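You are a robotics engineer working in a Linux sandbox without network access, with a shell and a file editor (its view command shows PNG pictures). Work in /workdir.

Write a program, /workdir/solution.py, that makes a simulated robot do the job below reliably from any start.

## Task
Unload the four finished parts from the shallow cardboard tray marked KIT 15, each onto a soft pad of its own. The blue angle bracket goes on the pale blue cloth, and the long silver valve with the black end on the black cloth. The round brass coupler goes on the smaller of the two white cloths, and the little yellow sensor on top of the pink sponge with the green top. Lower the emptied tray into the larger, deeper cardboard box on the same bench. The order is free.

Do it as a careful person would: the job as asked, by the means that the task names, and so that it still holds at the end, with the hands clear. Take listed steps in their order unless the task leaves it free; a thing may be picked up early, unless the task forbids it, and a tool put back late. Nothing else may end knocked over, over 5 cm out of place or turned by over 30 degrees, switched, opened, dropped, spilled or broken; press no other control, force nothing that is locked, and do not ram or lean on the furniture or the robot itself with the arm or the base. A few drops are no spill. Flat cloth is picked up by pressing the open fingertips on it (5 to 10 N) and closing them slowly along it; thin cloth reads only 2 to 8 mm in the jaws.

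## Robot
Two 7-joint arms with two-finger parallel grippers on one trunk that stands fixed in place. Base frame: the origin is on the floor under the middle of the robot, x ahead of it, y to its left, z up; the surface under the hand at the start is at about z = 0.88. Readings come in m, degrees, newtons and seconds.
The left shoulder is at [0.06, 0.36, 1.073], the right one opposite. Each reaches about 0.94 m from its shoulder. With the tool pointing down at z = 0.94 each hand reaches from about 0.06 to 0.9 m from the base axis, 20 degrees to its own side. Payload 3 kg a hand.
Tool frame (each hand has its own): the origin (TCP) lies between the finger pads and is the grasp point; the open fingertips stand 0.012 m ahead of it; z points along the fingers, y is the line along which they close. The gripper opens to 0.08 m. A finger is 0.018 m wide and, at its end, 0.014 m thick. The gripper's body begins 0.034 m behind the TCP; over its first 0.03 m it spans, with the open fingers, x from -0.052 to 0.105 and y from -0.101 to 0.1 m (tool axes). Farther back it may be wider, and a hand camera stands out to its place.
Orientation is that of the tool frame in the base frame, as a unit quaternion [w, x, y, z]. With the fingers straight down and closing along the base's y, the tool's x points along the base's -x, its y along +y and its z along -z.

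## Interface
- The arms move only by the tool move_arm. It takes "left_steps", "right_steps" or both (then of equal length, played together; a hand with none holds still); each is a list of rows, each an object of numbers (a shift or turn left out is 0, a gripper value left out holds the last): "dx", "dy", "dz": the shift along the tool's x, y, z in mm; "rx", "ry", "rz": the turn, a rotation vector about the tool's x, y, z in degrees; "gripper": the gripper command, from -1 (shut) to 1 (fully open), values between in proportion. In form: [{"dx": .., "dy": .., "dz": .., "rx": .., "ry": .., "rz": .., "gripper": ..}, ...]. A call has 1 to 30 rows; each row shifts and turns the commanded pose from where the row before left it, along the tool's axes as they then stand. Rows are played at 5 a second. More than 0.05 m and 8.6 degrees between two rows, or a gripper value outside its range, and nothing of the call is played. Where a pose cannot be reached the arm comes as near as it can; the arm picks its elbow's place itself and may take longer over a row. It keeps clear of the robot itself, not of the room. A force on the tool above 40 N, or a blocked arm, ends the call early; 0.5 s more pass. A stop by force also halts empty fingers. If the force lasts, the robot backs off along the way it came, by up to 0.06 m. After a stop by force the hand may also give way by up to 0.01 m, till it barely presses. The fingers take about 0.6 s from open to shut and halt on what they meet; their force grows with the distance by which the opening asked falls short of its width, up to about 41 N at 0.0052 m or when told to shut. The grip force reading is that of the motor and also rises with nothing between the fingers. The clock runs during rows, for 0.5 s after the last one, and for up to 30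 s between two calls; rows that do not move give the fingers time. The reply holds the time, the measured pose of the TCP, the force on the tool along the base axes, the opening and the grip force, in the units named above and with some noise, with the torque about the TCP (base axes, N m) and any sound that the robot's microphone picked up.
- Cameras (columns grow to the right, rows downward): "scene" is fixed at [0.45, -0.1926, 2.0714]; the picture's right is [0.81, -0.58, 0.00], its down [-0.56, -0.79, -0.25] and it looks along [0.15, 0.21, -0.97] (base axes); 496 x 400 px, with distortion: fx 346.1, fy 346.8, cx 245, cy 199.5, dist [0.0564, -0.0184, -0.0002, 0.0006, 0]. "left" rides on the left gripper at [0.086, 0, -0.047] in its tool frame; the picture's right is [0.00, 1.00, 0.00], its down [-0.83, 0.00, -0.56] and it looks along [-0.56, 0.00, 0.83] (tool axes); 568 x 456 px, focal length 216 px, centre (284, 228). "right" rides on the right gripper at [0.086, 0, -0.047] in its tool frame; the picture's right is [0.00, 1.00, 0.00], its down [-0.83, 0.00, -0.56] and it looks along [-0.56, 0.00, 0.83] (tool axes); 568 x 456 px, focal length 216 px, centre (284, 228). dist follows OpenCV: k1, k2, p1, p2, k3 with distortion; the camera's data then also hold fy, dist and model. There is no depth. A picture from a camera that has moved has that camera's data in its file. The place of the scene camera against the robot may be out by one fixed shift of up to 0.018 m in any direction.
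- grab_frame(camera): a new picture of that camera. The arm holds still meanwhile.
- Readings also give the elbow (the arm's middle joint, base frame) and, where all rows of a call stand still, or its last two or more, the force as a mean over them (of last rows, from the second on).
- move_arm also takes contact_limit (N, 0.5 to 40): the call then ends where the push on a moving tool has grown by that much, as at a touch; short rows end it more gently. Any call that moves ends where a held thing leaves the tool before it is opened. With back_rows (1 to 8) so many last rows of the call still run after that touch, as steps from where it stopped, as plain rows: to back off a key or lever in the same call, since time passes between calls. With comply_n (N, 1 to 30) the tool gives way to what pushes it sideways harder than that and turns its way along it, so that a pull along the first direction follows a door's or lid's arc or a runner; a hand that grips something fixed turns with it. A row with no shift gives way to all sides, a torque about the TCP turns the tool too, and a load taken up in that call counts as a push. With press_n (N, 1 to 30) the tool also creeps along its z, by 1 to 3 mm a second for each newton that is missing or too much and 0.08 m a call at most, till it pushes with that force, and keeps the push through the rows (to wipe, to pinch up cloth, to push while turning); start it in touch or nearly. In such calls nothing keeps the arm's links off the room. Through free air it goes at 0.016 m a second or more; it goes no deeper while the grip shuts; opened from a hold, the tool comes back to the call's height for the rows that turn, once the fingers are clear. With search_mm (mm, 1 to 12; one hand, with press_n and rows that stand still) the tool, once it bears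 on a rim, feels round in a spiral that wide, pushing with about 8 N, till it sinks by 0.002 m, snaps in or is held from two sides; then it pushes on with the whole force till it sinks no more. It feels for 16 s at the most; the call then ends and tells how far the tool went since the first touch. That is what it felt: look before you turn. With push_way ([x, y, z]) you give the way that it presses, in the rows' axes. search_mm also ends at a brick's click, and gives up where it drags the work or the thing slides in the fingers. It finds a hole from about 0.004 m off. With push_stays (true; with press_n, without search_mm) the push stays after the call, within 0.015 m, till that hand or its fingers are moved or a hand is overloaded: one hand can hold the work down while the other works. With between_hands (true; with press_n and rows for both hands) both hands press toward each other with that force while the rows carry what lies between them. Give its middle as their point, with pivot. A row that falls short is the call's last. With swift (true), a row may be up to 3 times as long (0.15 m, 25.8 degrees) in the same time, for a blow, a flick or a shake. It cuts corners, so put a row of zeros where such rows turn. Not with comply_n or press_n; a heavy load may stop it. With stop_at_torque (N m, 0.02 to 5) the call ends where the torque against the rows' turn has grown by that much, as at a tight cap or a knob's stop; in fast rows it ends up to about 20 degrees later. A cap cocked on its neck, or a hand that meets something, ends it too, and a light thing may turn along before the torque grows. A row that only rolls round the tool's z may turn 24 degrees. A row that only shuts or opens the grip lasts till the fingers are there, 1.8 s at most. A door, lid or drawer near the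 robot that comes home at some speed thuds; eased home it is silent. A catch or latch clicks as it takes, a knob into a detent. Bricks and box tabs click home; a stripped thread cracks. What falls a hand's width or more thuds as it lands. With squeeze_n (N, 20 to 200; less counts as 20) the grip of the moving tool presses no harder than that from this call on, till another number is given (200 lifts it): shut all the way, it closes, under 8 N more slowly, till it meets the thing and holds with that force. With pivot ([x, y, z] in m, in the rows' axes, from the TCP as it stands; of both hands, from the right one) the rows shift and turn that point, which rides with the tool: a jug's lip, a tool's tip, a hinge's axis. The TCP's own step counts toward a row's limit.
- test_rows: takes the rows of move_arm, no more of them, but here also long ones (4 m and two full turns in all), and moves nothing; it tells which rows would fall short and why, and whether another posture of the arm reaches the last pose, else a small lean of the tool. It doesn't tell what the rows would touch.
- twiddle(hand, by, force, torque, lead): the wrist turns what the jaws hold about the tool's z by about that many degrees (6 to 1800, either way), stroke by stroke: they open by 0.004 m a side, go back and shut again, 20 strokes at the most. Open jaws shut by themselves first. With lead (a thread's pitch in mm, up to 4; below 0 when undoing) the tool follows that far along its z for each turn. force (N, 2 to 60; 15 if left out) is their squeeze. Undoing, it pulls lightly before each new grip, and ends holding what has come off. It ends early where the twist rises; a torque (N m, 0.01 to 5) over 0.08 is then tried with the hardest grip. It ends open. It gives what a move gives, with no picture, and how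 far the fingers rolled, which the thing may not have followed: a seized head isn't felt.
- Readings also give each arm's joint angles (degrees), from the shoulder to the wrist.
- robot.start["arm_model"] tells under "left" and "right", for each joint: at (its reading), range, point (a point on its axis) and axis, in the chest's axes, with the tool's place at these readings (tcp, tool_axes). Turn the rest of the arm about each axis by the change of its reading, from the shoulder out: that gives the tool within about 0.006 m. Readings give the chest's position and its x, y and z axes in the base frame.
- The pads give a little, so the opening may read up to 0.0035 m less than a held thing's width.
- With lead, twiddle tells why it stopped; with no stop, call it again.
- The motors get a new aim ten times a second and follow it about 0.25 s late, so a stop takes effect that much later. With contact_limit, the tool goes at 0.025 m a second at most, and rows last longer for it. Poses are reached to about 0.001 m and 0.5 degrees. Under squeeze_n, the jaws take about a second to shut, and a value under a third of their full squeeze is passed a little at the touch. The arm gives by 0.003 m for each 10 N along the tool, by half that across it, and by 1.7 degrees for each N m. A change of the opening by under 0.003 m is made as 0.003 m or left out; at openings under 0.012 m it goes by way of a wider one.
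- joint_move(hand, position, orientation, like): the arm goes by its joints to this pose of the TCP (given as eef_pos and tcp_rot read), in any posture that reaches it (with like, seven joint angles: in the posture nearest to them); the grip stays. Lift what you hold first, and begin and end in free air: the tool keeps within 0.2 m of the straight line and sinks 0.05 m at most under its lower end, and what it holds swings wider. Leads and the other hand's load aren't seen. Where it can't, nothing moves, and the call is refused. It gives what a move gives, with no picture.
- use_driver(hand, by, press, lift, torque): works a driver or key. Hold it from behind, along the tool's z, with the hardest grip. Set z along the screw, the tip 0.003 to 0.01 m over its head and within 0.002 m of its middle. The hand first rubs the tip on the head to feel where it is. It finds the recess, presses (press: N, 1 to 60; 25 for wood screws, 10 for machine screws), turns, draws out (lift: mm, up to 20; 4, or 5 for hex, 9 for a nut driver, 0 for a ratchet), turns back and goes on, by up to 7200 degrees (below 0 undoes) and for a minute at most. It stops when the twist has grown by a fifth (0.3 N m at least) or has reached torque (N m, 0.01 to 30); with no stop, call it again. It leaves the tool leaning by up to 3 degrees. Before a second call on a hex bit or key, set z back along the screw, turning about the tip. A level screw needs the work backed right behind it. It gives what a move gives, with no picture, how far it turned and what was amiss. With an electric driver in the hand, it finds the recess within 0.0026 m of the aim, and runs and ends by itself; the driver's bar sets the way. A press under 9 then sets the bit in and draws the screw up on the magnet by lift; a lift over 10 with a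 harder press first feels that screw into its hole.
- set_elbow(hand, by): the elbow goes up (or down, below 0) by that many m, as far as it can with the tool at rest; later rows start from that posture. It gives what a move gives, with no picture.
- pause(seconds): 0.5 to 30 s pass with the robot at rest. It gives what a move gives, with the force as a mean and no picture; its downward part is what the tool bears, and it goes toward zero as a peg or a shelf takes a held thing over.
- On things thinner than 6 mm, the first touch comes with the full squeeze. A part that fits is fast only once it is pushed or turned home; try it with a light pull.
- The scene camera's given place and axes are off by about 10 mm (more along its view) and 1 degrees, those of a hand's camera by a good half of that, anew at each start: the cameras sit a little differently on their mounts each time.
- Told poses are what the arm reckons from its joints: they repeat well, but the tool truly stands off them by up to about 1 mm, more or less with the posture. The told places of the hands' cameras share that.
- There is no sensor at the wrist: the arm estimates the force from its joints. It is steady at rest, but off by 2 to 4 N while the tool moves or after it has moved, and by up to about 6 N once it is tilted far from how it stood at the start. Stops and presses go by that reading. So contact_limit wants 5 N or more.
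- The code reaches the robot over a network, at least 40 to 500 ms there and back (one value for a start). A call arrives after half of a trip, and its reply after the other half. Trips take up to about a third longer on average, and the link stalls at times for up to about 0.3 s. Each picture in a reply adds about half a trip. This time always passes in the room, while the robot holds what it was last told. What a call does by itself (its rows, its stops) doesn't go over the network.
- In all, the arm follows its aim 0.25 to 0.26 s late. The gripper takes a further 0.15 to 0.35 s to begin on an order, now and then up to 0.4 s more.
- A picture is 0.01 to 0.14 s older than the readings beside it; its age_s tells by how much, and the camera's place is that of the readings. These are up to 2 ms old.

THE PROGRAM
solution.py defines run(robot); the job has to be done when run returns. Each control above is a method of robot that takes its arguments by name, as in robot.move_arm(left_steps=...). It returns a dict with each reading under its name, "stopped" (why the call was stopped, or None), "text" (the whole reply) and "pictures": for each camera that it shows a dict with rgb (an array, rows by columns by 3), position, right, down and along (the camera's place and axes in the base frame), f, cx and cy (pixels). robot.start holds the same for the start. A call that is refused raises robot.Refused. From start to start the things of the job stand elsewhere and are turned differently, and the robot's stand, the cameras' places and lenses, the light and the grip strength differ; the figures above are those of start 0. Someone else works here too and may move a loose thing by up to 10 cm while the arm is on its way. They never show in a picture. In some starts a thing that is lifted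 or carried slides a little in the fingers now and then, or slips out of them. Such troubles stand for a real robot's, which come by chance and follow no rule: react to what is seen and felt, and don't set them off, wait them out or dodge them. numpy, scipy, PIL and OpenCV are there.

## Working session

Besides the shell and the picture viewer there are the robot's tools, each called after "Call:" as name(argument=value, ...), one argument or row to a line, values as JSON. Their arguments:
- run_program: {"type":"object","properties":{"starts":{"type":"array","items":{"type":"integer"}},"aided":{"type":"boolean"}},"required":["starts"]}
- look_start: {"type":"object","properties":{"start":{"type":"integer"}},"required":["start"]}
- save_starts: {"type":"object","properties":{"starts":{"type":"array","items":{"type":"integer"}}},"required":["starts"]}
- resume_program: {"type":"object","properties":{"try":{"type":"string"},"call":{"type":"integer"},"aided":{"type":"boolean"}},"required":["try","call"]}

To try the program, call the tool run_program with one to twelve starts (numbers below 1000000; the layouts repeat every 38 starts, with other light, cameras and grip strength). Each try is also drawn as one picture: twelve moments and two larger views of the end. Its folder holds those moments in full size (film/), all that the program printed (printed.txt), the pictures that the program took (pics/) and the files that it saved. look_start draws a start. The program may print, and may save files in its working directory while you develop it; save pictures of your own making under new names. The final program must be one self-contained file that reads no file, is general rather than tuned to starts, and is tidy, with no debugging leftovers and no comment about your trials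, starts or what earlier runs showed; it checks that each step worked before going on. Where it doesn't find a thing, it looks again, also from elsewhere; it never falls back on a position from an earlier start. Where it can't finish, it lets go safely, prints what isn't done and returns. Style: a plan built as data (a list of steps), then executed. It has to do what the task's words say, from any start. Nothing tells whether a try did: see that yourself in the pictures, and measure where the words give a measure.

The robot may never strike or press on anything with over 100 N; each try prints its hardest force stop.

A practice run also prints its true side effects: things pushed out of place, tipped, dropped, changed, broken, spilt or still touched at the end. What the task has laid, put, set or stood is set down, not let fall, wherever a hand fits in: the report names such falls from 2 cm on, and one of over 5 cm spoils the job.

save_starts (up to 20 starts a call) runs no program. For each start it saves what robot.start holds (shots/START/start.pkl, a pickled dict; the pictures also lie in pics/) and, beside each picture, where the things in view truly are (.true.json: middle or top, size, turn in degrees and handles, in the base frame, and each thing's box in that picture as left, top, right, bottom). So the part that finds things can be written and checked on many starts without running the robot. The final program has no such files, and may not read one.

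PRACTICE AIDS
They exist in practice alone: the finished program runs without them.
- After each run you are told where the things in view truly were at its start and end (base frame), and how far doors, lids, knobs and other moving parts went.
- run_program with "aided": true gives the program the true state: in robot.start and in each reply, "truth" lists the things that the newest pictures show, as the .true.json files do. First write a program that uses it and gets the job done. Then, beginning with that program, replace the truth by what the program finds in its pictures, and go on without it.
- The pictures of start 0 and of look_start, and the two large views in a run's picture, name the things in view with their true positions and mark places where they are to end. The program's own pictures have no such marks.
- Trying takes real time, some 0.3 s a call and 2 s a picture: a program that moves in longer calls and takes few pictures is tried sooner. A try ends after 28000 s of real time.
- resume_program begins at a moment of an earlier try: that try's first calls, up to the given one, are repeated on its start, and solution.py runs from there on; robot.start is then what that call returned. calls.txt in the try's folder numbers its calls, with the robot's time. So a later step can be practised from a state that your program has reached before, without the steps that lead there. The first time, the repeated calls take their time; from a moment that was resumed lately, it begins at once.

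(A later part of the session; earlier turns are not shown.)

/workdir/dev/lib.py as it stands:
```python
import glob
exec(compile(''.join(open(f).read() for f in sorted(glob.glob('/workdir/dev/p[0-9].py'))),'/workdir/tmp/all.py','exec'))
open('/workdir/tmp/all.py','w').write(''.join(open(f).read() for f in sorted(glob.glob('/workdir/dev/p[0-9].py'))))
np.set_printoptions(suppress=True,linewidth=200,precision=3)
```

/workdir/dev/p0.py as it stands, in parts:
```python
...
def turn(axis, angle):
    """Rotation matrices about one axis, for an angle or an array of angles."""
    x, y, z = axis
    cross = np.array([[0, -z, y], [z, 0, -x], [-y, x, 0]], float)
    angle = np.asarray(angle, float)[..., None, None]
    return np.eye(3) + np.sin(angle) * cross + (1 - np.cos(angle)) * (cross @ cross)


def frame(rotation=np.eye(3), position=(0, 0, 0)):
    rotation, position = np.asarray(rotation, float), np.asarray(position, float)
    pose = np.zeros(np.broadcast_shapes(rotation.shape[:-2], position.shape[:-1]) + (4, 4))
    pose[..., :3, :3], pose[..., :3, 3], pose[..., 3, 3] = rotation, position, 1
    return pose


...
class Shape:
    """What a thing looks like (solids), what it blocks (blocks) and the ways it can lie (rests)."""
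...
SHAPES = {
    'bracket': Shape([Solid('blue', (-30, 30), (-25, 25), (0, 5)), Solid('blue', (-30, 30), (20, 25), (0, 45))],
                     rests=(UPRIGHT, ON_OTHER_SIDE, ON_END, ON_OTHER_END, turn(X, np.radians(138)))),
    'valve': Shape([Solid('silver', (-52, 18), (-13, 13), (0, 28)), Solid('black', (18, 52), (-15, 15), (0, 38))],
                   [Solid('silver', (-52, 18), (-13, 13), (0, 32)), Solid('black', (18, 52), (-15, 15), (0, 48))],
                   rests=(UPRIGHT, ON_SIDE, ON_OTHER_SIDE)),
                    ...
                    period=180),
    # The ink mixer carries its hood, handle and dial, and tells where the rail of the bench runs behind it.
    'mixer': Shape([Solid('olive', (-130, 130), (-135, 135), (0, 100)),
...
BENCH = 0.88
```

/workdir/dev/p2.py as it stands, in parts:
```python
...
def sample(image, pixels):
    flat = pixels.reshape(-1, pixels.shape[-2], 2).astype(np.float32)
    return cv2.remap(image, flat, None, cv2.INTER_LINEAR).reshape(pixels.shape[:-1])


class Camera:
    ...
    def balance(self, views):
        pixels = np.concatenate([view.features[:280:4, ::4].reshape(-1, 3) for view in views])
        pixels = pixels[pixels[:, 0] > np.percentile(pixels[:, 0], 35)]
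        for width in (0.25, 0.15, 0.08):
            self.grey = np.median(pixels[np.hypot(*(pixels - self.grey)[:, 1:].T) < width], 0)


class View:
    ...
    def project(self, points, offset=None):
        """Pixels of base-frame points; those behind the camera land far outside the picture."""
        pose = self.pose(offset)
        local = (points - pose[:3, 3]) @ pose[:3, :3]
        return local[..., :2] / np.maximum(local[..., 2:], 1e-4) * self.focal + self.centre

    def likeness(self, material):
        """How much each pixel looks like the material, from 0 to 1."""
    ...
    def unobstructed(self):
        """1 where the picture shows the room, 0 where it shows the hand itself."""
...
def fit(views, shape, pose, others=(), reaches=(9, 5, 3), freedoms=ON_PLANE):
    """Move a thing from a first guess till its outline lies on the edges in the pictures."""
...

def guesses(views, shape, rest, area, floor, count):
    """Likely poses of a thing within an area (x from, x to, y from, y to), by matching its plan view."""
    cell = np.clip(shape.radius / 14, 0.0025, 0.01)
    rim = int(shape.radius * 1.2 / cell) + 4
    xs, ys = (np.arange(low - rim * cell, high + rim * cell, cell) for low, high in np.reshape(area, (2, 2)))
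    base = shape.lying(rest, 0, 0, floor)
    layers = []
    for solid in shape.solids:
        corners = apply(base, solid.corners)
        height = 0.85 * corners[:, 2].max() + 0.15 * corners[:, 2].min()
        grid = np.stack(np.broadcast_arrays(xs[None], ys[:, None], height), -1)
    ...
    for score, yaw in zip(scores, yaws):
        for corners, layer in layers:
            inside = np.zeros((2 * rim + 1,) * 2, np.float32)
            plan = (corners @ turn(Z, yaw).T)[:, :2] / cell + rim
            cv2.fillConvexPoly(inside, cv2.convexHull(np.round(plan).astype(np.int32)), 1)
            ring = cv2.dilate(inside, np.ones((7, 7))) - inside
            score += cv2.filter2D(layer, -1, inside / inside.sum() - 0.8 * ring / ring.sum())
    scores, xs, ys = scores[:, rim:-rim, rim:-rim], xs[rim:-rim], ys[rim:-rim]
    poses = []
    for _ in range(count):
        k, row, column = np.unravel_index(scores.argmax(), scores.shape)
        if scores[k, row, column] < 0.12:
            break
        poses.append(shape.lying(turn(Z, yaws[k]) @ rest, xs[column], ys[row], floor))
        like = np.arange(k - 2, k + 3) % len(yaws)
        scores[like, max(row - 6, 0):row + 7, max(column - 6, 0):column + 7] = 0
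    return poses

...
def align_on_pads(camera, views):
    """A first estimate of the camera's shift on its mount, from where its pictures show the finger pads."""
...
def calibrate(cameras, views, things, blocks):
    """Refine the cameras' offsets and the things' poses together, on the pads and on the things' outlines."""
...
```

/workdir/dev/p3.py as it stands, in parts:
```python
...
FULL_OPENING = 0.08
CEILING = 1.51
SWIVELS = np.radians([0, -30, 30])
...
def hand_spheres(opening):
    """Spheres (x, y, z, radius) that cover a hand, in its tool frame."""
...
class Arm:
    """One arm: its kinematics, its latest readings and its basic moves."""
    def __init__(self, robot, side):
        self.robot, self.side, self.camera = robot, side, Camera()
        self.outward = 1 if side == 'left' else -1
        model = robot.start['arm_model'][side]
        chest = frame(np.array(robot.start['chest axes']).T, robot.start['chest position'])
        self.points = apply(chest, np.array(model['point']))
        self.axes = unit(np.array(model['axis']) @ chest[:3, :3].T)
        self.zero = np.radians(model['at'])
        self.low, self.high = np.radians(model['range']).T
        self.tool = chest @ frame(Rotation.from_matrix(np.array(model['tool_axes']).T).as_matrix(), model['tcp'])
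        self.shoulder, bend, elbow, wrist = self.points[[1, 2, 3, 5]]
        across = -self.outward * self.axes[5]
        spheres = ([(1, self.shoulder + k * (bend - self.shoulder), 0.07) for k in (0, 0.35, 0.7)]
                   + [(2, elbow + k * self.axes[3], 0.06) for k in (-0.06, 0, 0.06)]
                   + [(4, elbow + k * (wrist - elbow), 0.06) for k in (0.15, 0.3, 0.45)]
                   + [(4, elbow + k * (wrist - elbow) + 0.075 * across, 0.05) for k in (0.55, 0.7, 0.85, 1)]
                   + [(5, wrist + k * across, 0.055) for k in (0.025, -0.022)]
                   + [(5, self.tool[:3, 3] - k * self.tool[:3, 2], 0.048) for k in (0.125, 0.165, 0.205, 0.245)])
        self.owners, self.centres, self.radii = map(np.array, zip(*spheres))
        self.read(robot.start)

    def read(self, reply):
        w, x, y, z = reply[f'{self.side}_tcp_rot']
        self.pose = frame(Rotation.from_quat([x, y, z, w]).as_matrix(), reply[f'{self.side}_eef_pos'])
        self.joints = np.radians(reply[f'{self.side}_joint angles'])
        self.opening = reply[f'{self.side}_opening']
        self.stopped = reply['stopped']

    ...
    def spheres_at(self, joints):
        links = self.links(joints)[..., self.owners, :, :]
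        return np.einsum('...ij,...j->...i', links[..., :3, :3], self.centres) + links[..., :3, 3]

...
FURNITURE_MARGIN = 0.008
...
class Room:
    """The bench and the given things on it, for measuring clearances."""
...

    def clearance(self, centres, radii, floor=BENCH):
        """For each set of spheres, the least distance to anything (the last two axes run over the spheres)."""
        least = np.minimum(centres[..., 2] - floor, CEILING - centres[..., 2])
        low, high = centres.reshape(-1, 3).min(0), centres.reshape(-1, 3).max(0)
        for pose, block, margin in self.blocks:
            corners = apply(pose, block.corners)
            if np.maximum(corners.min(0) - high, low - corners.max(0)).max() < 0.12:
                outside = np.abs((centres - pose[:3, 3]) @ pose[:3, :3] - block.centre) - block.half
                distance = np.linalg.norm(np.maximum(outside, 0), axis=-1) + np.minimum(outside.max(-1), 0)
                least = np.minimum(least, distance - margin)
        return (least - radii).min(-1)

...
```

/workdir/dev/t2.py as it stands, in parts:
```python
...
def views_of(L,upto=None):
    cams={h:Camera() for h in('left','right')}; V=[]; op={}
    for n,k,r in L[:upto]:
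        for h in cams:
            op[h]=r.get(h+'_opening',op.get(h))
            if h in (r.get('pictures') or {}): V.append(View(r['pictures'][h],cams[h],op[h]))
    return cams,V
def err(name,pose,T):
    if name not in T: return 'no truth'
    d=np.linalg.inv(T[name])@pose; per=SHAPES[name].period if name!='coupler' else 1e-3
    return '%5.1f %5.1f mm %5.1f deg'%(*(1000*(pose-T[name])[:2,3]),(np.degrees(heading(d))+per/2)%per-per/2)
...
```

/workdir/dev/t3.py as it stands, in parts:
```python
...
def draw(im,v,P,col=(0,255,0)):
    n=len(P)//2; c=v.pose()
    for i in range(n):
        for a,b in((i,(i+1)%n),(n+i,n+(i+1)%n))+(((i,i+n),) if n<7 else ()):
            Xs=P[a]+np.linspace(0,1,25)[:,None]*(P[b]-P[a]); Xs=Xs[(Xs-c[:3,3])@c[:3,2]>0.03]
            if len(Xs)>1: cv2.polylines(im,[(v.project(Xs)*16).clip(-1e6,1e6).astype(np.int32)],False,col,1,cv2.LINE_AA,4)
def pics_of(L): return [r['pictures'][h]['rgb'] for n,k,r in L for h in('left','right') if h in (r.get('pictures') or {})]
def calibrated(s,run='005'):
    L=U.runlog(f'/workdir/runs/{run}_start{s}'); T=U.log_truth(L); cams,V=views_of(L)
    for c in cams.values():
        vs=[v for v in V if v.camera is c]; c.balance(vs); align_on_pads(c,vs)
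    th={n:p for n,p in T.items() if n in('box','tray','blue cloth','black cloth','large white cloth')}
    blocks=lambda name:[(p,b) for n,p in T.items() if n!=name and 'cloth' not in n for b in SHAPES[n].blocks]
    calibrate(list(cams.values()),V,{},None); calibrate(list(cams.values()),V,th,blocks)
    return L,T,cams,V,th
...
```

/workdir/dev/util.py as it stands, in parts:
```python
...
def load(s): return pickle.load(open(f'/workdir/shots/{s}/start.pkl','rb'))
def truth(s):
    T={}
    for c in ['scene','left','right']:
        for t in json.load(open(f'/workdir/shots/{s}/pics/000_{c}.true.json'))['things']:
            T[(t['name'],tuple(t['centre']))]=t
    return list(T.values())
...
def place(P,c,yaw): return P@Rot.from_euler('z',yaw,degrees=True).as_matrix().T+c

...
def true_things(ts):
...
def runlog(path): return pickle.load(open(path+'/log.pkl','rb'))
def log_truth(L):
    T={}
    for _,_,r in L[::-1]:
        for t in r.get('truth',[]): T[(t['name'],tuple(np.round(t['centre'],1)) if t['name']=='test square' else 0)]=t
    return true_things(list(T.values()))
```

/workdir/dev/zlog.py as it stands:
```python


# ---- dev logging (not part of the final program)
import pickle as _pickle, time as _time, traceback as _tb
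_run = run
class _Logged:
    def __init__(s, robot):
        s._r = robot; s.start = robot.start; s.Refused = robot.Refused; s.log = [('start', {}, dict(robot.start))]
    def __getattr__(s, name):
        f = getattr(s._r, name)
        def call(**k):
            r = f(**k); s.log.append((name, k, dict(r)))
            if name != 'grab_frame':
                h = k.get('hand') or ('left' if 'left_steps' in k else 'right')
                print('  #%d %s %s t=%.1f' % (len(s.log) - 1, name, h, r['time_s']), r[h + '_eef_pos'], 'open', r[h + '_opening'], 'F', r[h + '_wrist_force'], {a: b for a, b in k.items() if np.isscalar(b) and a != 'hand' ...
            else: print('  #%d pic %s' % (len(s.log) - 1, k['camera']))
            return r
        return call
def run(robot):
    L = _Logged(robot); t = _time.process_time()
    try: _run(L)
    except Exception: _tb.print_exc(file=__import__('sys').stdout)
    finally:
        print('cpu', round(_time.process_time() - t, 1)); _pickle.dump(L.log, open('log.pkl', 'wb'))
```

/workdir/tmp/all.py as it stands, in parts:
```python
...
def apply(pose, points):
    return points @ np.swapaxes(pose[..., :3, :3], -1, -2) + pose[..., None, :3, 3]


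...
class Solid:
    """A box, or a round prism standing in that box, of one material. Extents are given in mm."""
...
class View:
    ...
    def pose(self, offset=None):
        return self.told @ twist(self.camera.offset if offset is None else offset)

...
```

Call:
run_program(
  starts=[0],
  aided=true,
)

```text
start 0: the program ran to its end; ended at 10 s after 9 calls; force stops 0; side effects: none; picture: runs/006_start0/film.png
truly, at the start (base frame, m): angle bracket middle [0.663, -0.037, 0.906], turned 90.0 degrees; test square middle [0.4, -0.06, 0.88], its own corners [[0.293, 0.053, 0.88], [0.287, -0.166, 0.88], [0.507, -0.173, 0.88], [0.513, 0.047, 0.88]], 100% lying open; solenoid valve middle [0.741, 0.078, 0.904], turned 90.0 degrees; test square middle [0.4, 0.21, 0.88], its own corners [[0.3, 0.33, 0.88], [0.28, 0.111, 0.88], [0.499, 0.091, 0.88], [0.519, 0.31, 0.88]], 100% lying open; air coupler middle [0.666, 0.073, 0.903], turned 90.0 degrees; shop rag middle [0.357, -0.318, 0.881], its own corners [[0.442, -0.394, 0.881], [0.433, -0.237, 0.881], [0.276, -0.243, 0.881], [0.285, -0.4, 0.881]], 100% lying open; proximity sensor middle [0.738, -0.032, 0.895], turned 90.0 degrees; scouring sponge middle [0.854, -0.009, 0.896]; kit box middle [0.7, 0.022, 0.902], turned 90.0 degrees; shipping box middle [0.769, 0.451, 0.925], turned -61.0 degrees; mixer hood middle [0.61, -0.5, 1.083], turned to -0.0 degrees (shut 0.0, open 80.0); ink mixer speed dial middle [0.496, -0.415, 0.936], turned to -0.0 degrees (shut 0.0, open 60.0); mixer turntable middle [0.64, -0.5, 0.992], turned to 0.0 degrees (shut 0.0, open 360.0); test square middle [0.4, 0.48, 0.88], its own corners [[0.285, 0.585, 0.88], [0.295, 0.365, 0.88], [0.515, 0.375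, 0.88], [0.505, 0.595, 0.88]], 100% lying open
truly, at the end (base frame, m): angle bracket middle [0.663, -0.037, 0.906], turned 90.0 degrees; test square middle [0.4, -0.06, 0.88], its own corners [[0.293, 0.053, 0.88], [0.287, -0.166, 0.88], [0.507, -0.173, 0.88], [0.513, 0.047, 0.88]], 100% lying open; solenoid valve middle [0.741, 0.078, 0.904], turned 90.0 degrees; test square middle [0.4, 0.21, 0.88], its own corners [[0.3, 0.33, 0.88], [0.28, 0.111, 0.88], [0.499, 0.091, 0.88], [0.519, 0.31, 0.88]], 100% lying open; air coupler middle [0.666, 0.073, 0.903], turned 90.0 degrees; shop rag middle [0.357, -0.318, 0.881], its own corners [[0.442, -0.394, 0.881], [0.433, -0.237, 0.881], [0.276, -0.243, 0.881], [0.285, -0.4, 0.881]], 100% lying open; proximity sensor middle [0.738, -0.032, 0.895], turned 90.0 degrees; scouring sponge middle [0.854, -0.009, 0.896]; kit box middle [0.7, 0.022, 0.902], turned 90.0 degrees; shipping box middle [0.769, 0.451, 0.925], turned -61.0 degrees; mixer hood middle [0.61, -0.5, 1.083], turned to -0.0 degrees (shut 0.0, open 80.0); mixer turntable middle [0.64, -0.5, 0.992], turned to 0.0 degrees (shut 0.0, open 360.0); test square middle [0.4, 0.48, 0.88], its own corners [[0.285, 0.585, 0.88], [0.295, 0.365, 0.88], [0.515, 0.375, 0.88], [0.505, 0.595, 0.88]], 100% lying open; ink mixer speed dial middle [0.496, -0.415, 0.936], turned to -0.0 degrees (shut 0.0, open 60.0); ink tub middle [0.845, -0.181, 1.636], turned -90.0 degrees; ink tub middle [0.845, -0.305, 1.636], turned -80.0 degrees
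truly, parts that move: mixer hood turns from 0 (shut) to 80 (open) degrees: -0 at the start, -0 to -0 on the way, -0 at the end; ink mixer speed dial turns from 0 (shut) to 60 (open) degrees: -0 at the start, -0 to -0 on the way, -0 at the end; mixer turntable turns from 0 (shut) to 360 (open) degrees: 0 at the start, 0 to 0 on the way, 0 at the end
  #1 move_arm left t=2.6 [0.5208, 0.1609, 1.1804] open 0.0801 F [0.2, -0.2, -1.0]  
  #2 pic left
  #3 pic right
  #4 move_arm left t=7.0 [0.619, 0.4179, 1.1999] open 0.0801 F [4.4, 0.5, -0.1]  
  #5 pic left
  #6 pic right
  #7 move_arm left t=9.3 [0.6236, 0.4021, 1.1944] open 0.0801 F [3.0, -0.2, 0.3]  
  #8 pic left
  #9 pic right
cpu 0.1
```

```bash
cd /workdir && cat > dev/t4.py <<'EOF'
import sys; sys.path.insert(0,'/workdir/dev')
from t3 import *
ims=[]
extra=[Solid('a',(320,360),(-900,1150),(0,70)),Solid('a',(322,355),(1115,1150),(70,670)),Solid('a',(322,355),(-70,-35),(70,670)),Solid('a',(80,360),(-900,1150),(670,690))]
L0,T,cams,V,th=calibrated(0)
L=U.runlog('/workdir/runs/006_start0'); c2,V=views_of(L); P=pics_of(L); print(L[7][2]['text'][:600])
for h in cams: c2[h].offset=cams[h].offset
for k in (4,5,6,7):
    a=np.clip(P[k][...,::-1]*1.5,0,255).astype(np.uint8); print(V[k].pose()[:3].T)
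    for so in extra: draw(a,V[k],apply(T['mixer'],so.corners))
    ims.append(cv2.resize(a,None,fx=1.5,fy=1.5)[::-1,::-1])
cv2.imwrite('/workdir/tmp/a.png',np.vstack([np.hstack(ims[i:i+2]) for i in range(0,4,2)]))
EOF
timeout 550 python dev/t4.py
```

```text
time_s: 9.3
left_eef_pos: [0.6236, 0.4021, 1.1944]
left_tcp_rot: [0.604, -0.02, 0.797, 0.018]
left_wrist_force: [3.0, -0.2, 0.3]
left_torque: [-0.16, -0.05, 0.29]
left_opening: 0.0801
left_gripper_force: 0.1
left_joint angles: [18.2, -10.9, -21.0, 148.6, 3.1, -32.8, -6.4]
left_elbow: [0.084, 0.383, 1.398]
left hand out of reach, approached as far as the arm can: row 1 (row 1: joint 6 at its end (1 is at the shoulder); short by 0.008 m and 2.0 degrees)
right_eef_pos: [0.6347, -0.2361, 1.2738]
right_tcp_rot: [0.592, 0.0, 0.806, -0.002]
right_wrist_force: [1.1, 1.0, 1.1]
right_torque: [-0.05, 0.3
[[ 0.001  1.     0.   ]
 [-0.331  0.     0.944]
 [ 0.944 -0.001  0.331]
 [ 0.551  0.42   1.133]]
[[ 0.008  1.     0.011]
 [-0.328 -0.008  0.944]
 [ 0.944 -0.011  0.328]
 [ 0.538 -0.196  1.199]]
[[-0.048  0.999  0.009]
 [-0.32  -0.024  0.947]
 [ 0.946  0.042  0.32 ]
 [ 0.555  0.401  1.128]]
[[ 0.008  1.     0.008]
 [-0.293 -0.005  0.956]
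 [ 0.956 -0.01   0.293]
 [ 0.551 -0.232  1.206]]
```

View /workdir/tmp/a.png

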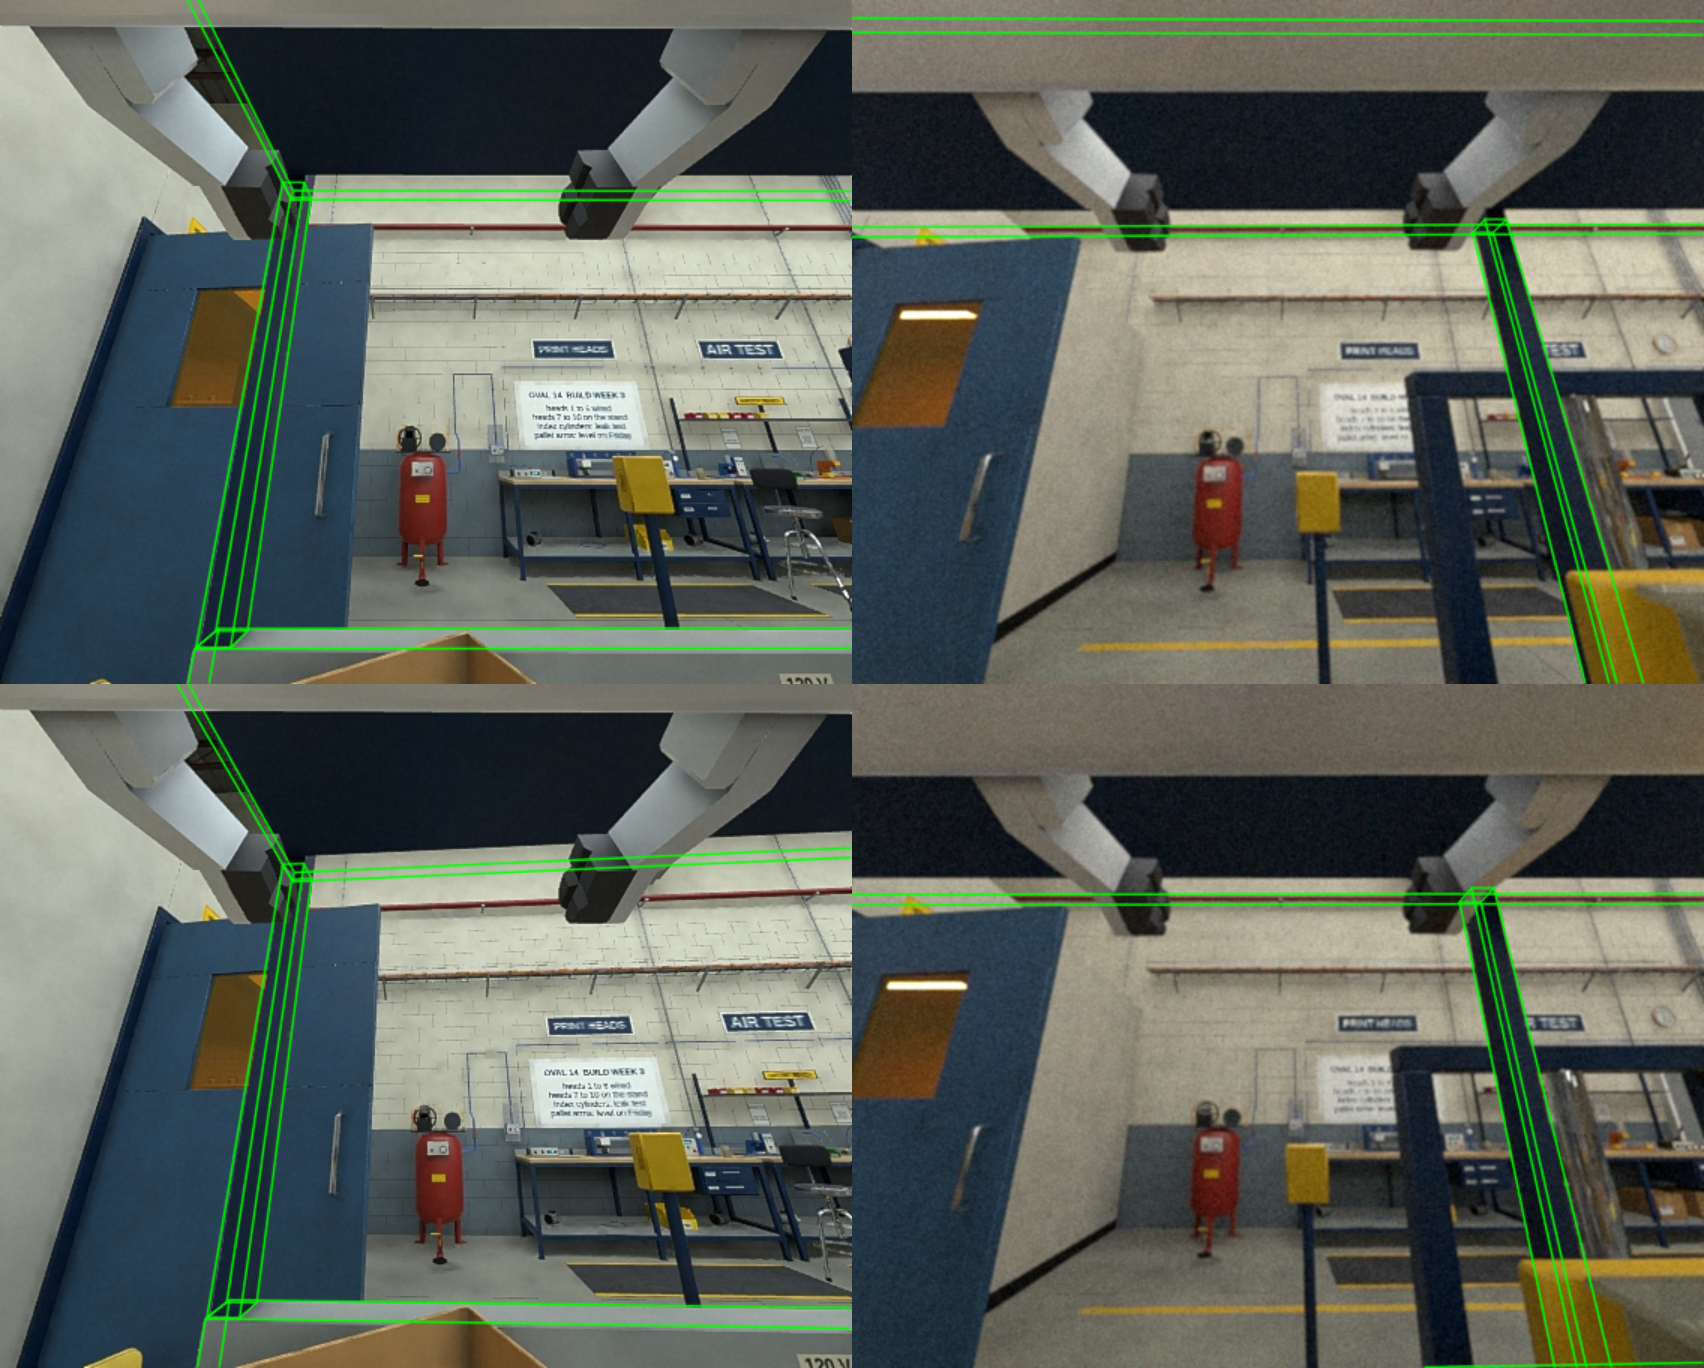

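```bash
cd /workdir && python - <<'EOF'
import re
p=open('dev/p0.py').read()
a=p.index("    # The ink mixer carries"); b=p.index("}\nBENCH")
p=p[:a]+'''    # The ink mixer is bolted to the bench, so it also tells where the rail, the two shelf posts and the press are.
    'mixer': Shape([Solid('olive', (-130, 130), (-130, 130), (0, 100)),
                    Solid('olive', (118, 130), (-126, 126), (100, 255)),
                    Solid('olive', (130, 155), (-130, 130), (0, 4))],
                   [Solid('body', (-130, 130), (-131, 131), (0, 257)),
                    Solid('handle', (-170, -130), (-110, 110), (30, 220)),
                    Solid('flange', (130, 155), (-130, 130), (0, 8)),
                    Solid('rail', (320, 360), (-900, 1150), (0, 70)),
                    Solid('post', (322, 355), (1115, 1150), (70, 700)),
                    Solid('post', (322, 355), (-70, -35), (70, 700)),
                    Solid('press', (620, 900), (-900, 0), (0, 520))]),
'''+p[b:]
open('dev/p0.py','w').write(p)
p=open('dev/p3.py').read().replace('CEILING = 1.51','CEILING = 1.55'); open('dev/p3.py','w').write(p)
EOF
cat > dev/t5.py <<'EOF'
import sys; sys.path.insert(0,'/workdir/dev')
from t3 import *
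class R: pass
for s in (3,8,7,1):
    L=U.runlog(f'/workdir/runs/005_start{s}'); T=U.log_truth(L); r=R(); r.start=L[0][2]; a=Arm(r,'right'); room=Room({'mixer':T['mixer']}); print(s,T['mixer'][:2,3])
    for i in (0,2,5,8):
        a.read(L[i][2]); c=a.spheres_at(a.joints); cl=room.clearance(c[:,None],a.radii[:,None])+FURNITURE_MARGIN
        h=hand_spheres(.08); print(i,(a.stopped or '')[:70],cl.min().round(3),cl.argmin(),(room.clearance(apply(a.pose,h[:,:3]),h[:,3])+FURNITURE_MARGIN).round(3))
print(np.degrees(a.low),np.degrees(a.high))
EOF
timeout 100 python dev/t5.py
```

```text
3 [0.56 0.7 ]
0  0.043 3 0.186
2  0.043 3 0.218
5 stopped in row 4 (right hand): the arm was blocked (forearm on somethi 0.015 3 0.216
8 stopped in row 9 (right hand): the force on the tool passed its limit  -0.007 14 0.036
8 [0.61 0.65]
0  -0.025 18 0.107
2  0.086 18 0.218
5 stopped in row 7 (right hand): the arm was blocked; the commanded pose 0.007 3 0.218
8 stopped in row 2 (right hand): the arm was blocked (forearm on somethi 0.006 3 0.218
7 [0.61 0.6 ]
0  0.064 18 0.196
2  0.085 18 0.218
5  0.047 3 0.218
8  0.03 14 0.008
1 [0.66 0.6 ]
0  0.035 18 0.168
2  0.086 18 0.218
5  0.063 3 0.218
8  0.056 15 -0.002
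[-164.  -99. -164.    6. -164.  -33. -209.] [164.  99. 164. 174. 164. 179. 119.]
```

```bash
cd /workdir && python - <<'EOF'
p=open('dev/p0.py').read()
p=p.replace("""                    Solid('press',""","""                    Solid('shelf', (80, 360), (-900, 1150), (700, 1000)),
                    Solid('press',""").replace("the rail, the two shelf posts and the press are","the rail, the shelf and the press behind it are")
open('dev/p0.py','w').write(p)
p=open('dev/p3.py').read().replace('CEILING = 1.55\n','').replace("np.minimum(centres[..., 2] - floor, CEILING - centres[..., 2])","centres[..., 2] - BENCH").replace("radii, floor=BENCH)","radii)").replace("elbow + k * self.axes[3], 0.06)","elbow + k * self.axes[3], 0.072)")
open('dev/p3.py','w').write(p)
p=open('dev/p2.py').read()
p=p.replace('''def guesses(views, shape, rest, area, floor, count):
    """Likely poses of a thing within an area (x from, x to, y from, y to), by matching its plan view."""
''','''def guess_mixer(views):
    """The mixer's likeliest pose, square to the robot and to one side: where its walls part olive from the rest."""
    pairs = [((140, y, 4), (173, y, 0)) for y in (-90, -30, 30, 90)]
    for side, k in product((-1, 1), range(4)):
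        pairs += [((60 * k - 90, 130 * side, 15), (60 * k - 90, 148 * side, 0)),
                  ((-112, 130 * side, 20 + 20 * k), (-148, 130 * side, 20 + 20 * k)),
                  ((112, 130 * side, 30 + 20 * k), (148, 130 * side, 30 + 20 * k)),
                  ((130, 112 * side, 120 + 35 * k), (130, 148 * side, 120 + 35 * k))]
    x, y = np.mgrid[0.2:1.1:0.012, -1:1:0.012].reshape(2, -1)
    poses = frame(turn(Z, np.pi * (y > 0)), np.c_[x, y, np.full_like(x, BENCH)])
    score = 0
    for view in views:
        inner, outer = (view.project(apply(poses, points / 1000)).clip(-9, 2000) for points in np.swapaxes(pairs, 0, 1))
        shown = sample(view.unobstructed(), inner) * sample(view.unobstructed(), outer)
        score += (shown * (sample(view.likeness('olive'), inner) - sample(view.likeness('olive'), outer))).sum(1)
    return poses[score.argmax()], score.max()


def guesses(views, shape, rest, area, floor, count, taken=()):
    """Likely poses of a thing in an area (x from, x to, y from, y to) and off the taken places, by its plan view."""
''')
p=p.replace('''    poses = []
    for _ in range(count):''','''    spots = np.stack(np.broadcast_arrays(xs[None], ys[:, None], BENCH), -1)
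    for pose, other in taken:
        local = np.abs(apply(np.linalg.inv(pose), spots) - other.middle)[..., :2]
        scores[:, (local < (other.high - other.middle)[:2] + 0.6 * (shape.high - shape.middle)[:2].min()).all(-1)] = 0
    poses = []
    for _ in range(count):''')
open('dev/p2.py','w').write(p)
EOF
cat > dev/t6.py <<'EOF'
import sys; sys.path.insert(0,'/workdir/dev')
from t3 import *
def go(s,L,T):
    cams,V=views_of(L)
    for c in cams.values():
        vs=[v for v in V if v.camera is c]; c.balance(vs); align_on_pads(c,vs)
    calibrate(list(cams.values()),V,{},None); t=time.process_time()
    p,sc=guess_mixer(V); f=fit(V,SHAPES['mixer'],p,(),(9,5,3),np.eye(6)[:2])
    print(s,len(V),err('mixer',p,T),'%.1f'%sc,err('mixer',f.pose,T),'m%.2f s%.2f cpu %.1f'%(f.match,f.seen,time.process_time()-t))
for s in range(28): go(s,[('start',{},U.load(s))],U.true_things(U.truth(s)))
for s in range(12):
    L=U.runlog(f'/workdir/runs/005_start{s}'); go(s,L,U.log_truth(L))
EOF
timeout 500 python dev/t6.py
```

```text
0 2   4.0  -8.0 mm   0.0 deg 12.7   8.3   0.4 mm   0.0 deg m0.62 s0.34 cpu 0.2
1 2   8.0  -4.0 mm   0.0 deg 16.9  -3.2   0.5 mm   0.0 deg m0.60 s0.38 cpu 0.1
2 2   2.0  -6.0 mm   0.0 deg 13.8   4.6  -0.6 mm   0.0 deg m0.52 s0.40 cpu 0.1
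3 2 -12.0   4.0 mm   0.0 deg 13.7  -7.2   0.6 mm   0.0 deg m0.40 s0.55 cpu 0.1
4 2   4.0  -4.0 mm   0.0 deg 10.8   9.3  -3.0 mm   0.0 deg m0.36 s0.34 cpu 0.1
5 2 -10.0  -6.0 mm   0.0 deg 10.8  -7.3  -5.8 mm   0.0 deg m0.38 s0.33 cpu 0.1
6 2 -10.0  -2.0 mm   0.0 deg 12.0 -20.3  -1.6 mm   0.0 deg m0.40 s0.42 cpu 0.1
7 2 -14.0   8.0 mm   0.0 deg 15.0  -5.0   2.8 mm   0.0 deg m0.56 s0.36 cpu 0.1
8 2 -14.0  -6.0 mm   0.0 deg 12.2  -9.0  -1.3 mm   0.0 deg m0.36 s0.40 cpu 0.1
9 2   4.0  -8.0 mm   0.0 deg 18.6   4.9  -8.0 mm   0.0 deg m0.57 s0.31 cpu 0.1
10 2  -8.0  -8.0 mm   0.0 deg 16.0  -2.9  -2.2 mm   0.0 deg m0.47 s0.51 cpu 0.1
11 2  12.0  -4.0 mm   0.0 deg 21.3   0.5  -1.1 mm   0.0 deg m0.42 s0.38 cpu 0.1
12 2  -4.0  -6.0 mm   0.0 deg 12.4  -7.2  -0.8 mm   0.0 deg m0.41 s0.54 cpu 0.2
13 2 -14.0  -4.0 mm   0.0 deg 15.4  -0.3  -0.3 mm   0.0 deg m0.48 s0.40 cpu 0.1
14 2  -4.0  -4.0 mm   0.0 deg 21.5  -3.0  -0.2 mm   0.0 deg m0.48 s0.58 cpu 0.1
15 2  14.0  -6.0 mm   0.0 deg 13.8   4.8  -2.0 mm   0.0 deg m0.34 s0.37 cpu 0.2
16 2 -14.0  -4.0 mm   0.0 deg 13.4  -9.6  -0.4 mm   0.0 deg m0.67 s0.28 cpu 0.1
17 2 no truth 12.0 no truth m0.65 s0.27 cpu 0.1
18 2 no truth 20.6 no truth m0.73 s0.39 cpu 0.1
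19 2 -16.0  -6.0 mm   0.0 deg 18.4 -26.1  -3.2 mm   0.0 deg m0.32 s0.55 cpu 0.1
20 2 -12.0   8.0 mm   0.0 deg 15.8  -5.7   0.8 mm   0.0 deg m0.54 s0.42 cpu 0.1
21 2 -16.0   8.0 mm   0.0 deg 19.0  -6.8   3.1 mm   0.0 deg m0.45 s0.57 cpu 0.1
22 2   2.0  -6.0 mm   0.0 deg 14.0   0.2  -0.8 mm   0.0 deg m0.39 s0.30 cpu 0.1
23 2 no truth 15.6 no truth m0.64 s0.29 cpu 0.1
24 2  -4.0   8.0 mm   0.0 deg 16.0  -5.6   1.6 mm   0.0 deg m0.35 s0.68 cpu 0.2
25 2   0.0  -4.0 mm   0.0 deg 16.3  -2.4  -0.2 mm   0.0 deg m0.44 s0.51 cpu 0.2
26 2   8.0   6.0 mm   0.0 deg 22.9   3.0   1.8 mm   0.0 deg m0.69 s0.34 cpu 0.1
27 2 -12.0   8.0 mm   0.0 deg 15.9  -7.6   4.3 mm   0.0 deg m0.51 s0.42 cpu 0.1
0 8   4.0   4.0 mm   0.0 deg 39.3   7.3   0.5 mm   0.0 deg m0.51 s0.34 cpu 0.6
1 8   8.0   8.0 mm   0.0 deg 52.0  -4.7   0.8 mm   0.0 deg m0.56 s0.42 cpu 0.5
2 8  14.0  -6.0 mm   0.0 deg 45.6   6.0  -2.1 mm   0.0 deg m0.47 s0.40 cpu 0.5
3 8 -12.0   4.0 mm   0.0 deg 39.8  -7.2   0.2 mm   0.0 deg m0.56 s0.55 cpu 0.5
4 8  -8.0  -4.0 mm   0.0 deg 46.1   2.2  -3.2 mm   0.0 deg m0.50 s0.34 cpu 0.5
5 8 -10.0  -6.0 mm   0.0 deg 41.2 -11.6  -3.9 mm   0.0 deg m0.44 s0.36 cpu 0.5
6 8  14.0 -14.0 mm   0.0 deg 53.7   0.9  -2.6 mm   0.0 deg m0.46 s0.43 cpu 0.5
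7 8  -2.0   8.0 mm   0.0 deg 41.6  -3.1   4.4 mm   0.0 deg m0.48 s0.39 cpu 0.5
8 8 -14.0  -6.0 mm   0.0 deg 35.7  -2.2  -0.8 mm   0.0 deg m0.56 s0.54 cpu 0.5
9 8   4.0  -8.0 mm   0.0 deg 43.3   2.3  -4.4 mm   0.0 deg m0.44 s0.33 cpu 0.6
10 8  -8.0  -8.0 mm   0.0 deg 35.8  -3.0  -2.5 mm   0.0 deg m0.44 s0.51 cpu 0.6
11 8   0.0  -4.0 mm   0.0 deg 56.9  -0.9  -0.6 mm   0.0 deg m0.54 s0.38 cpu 0.6
```

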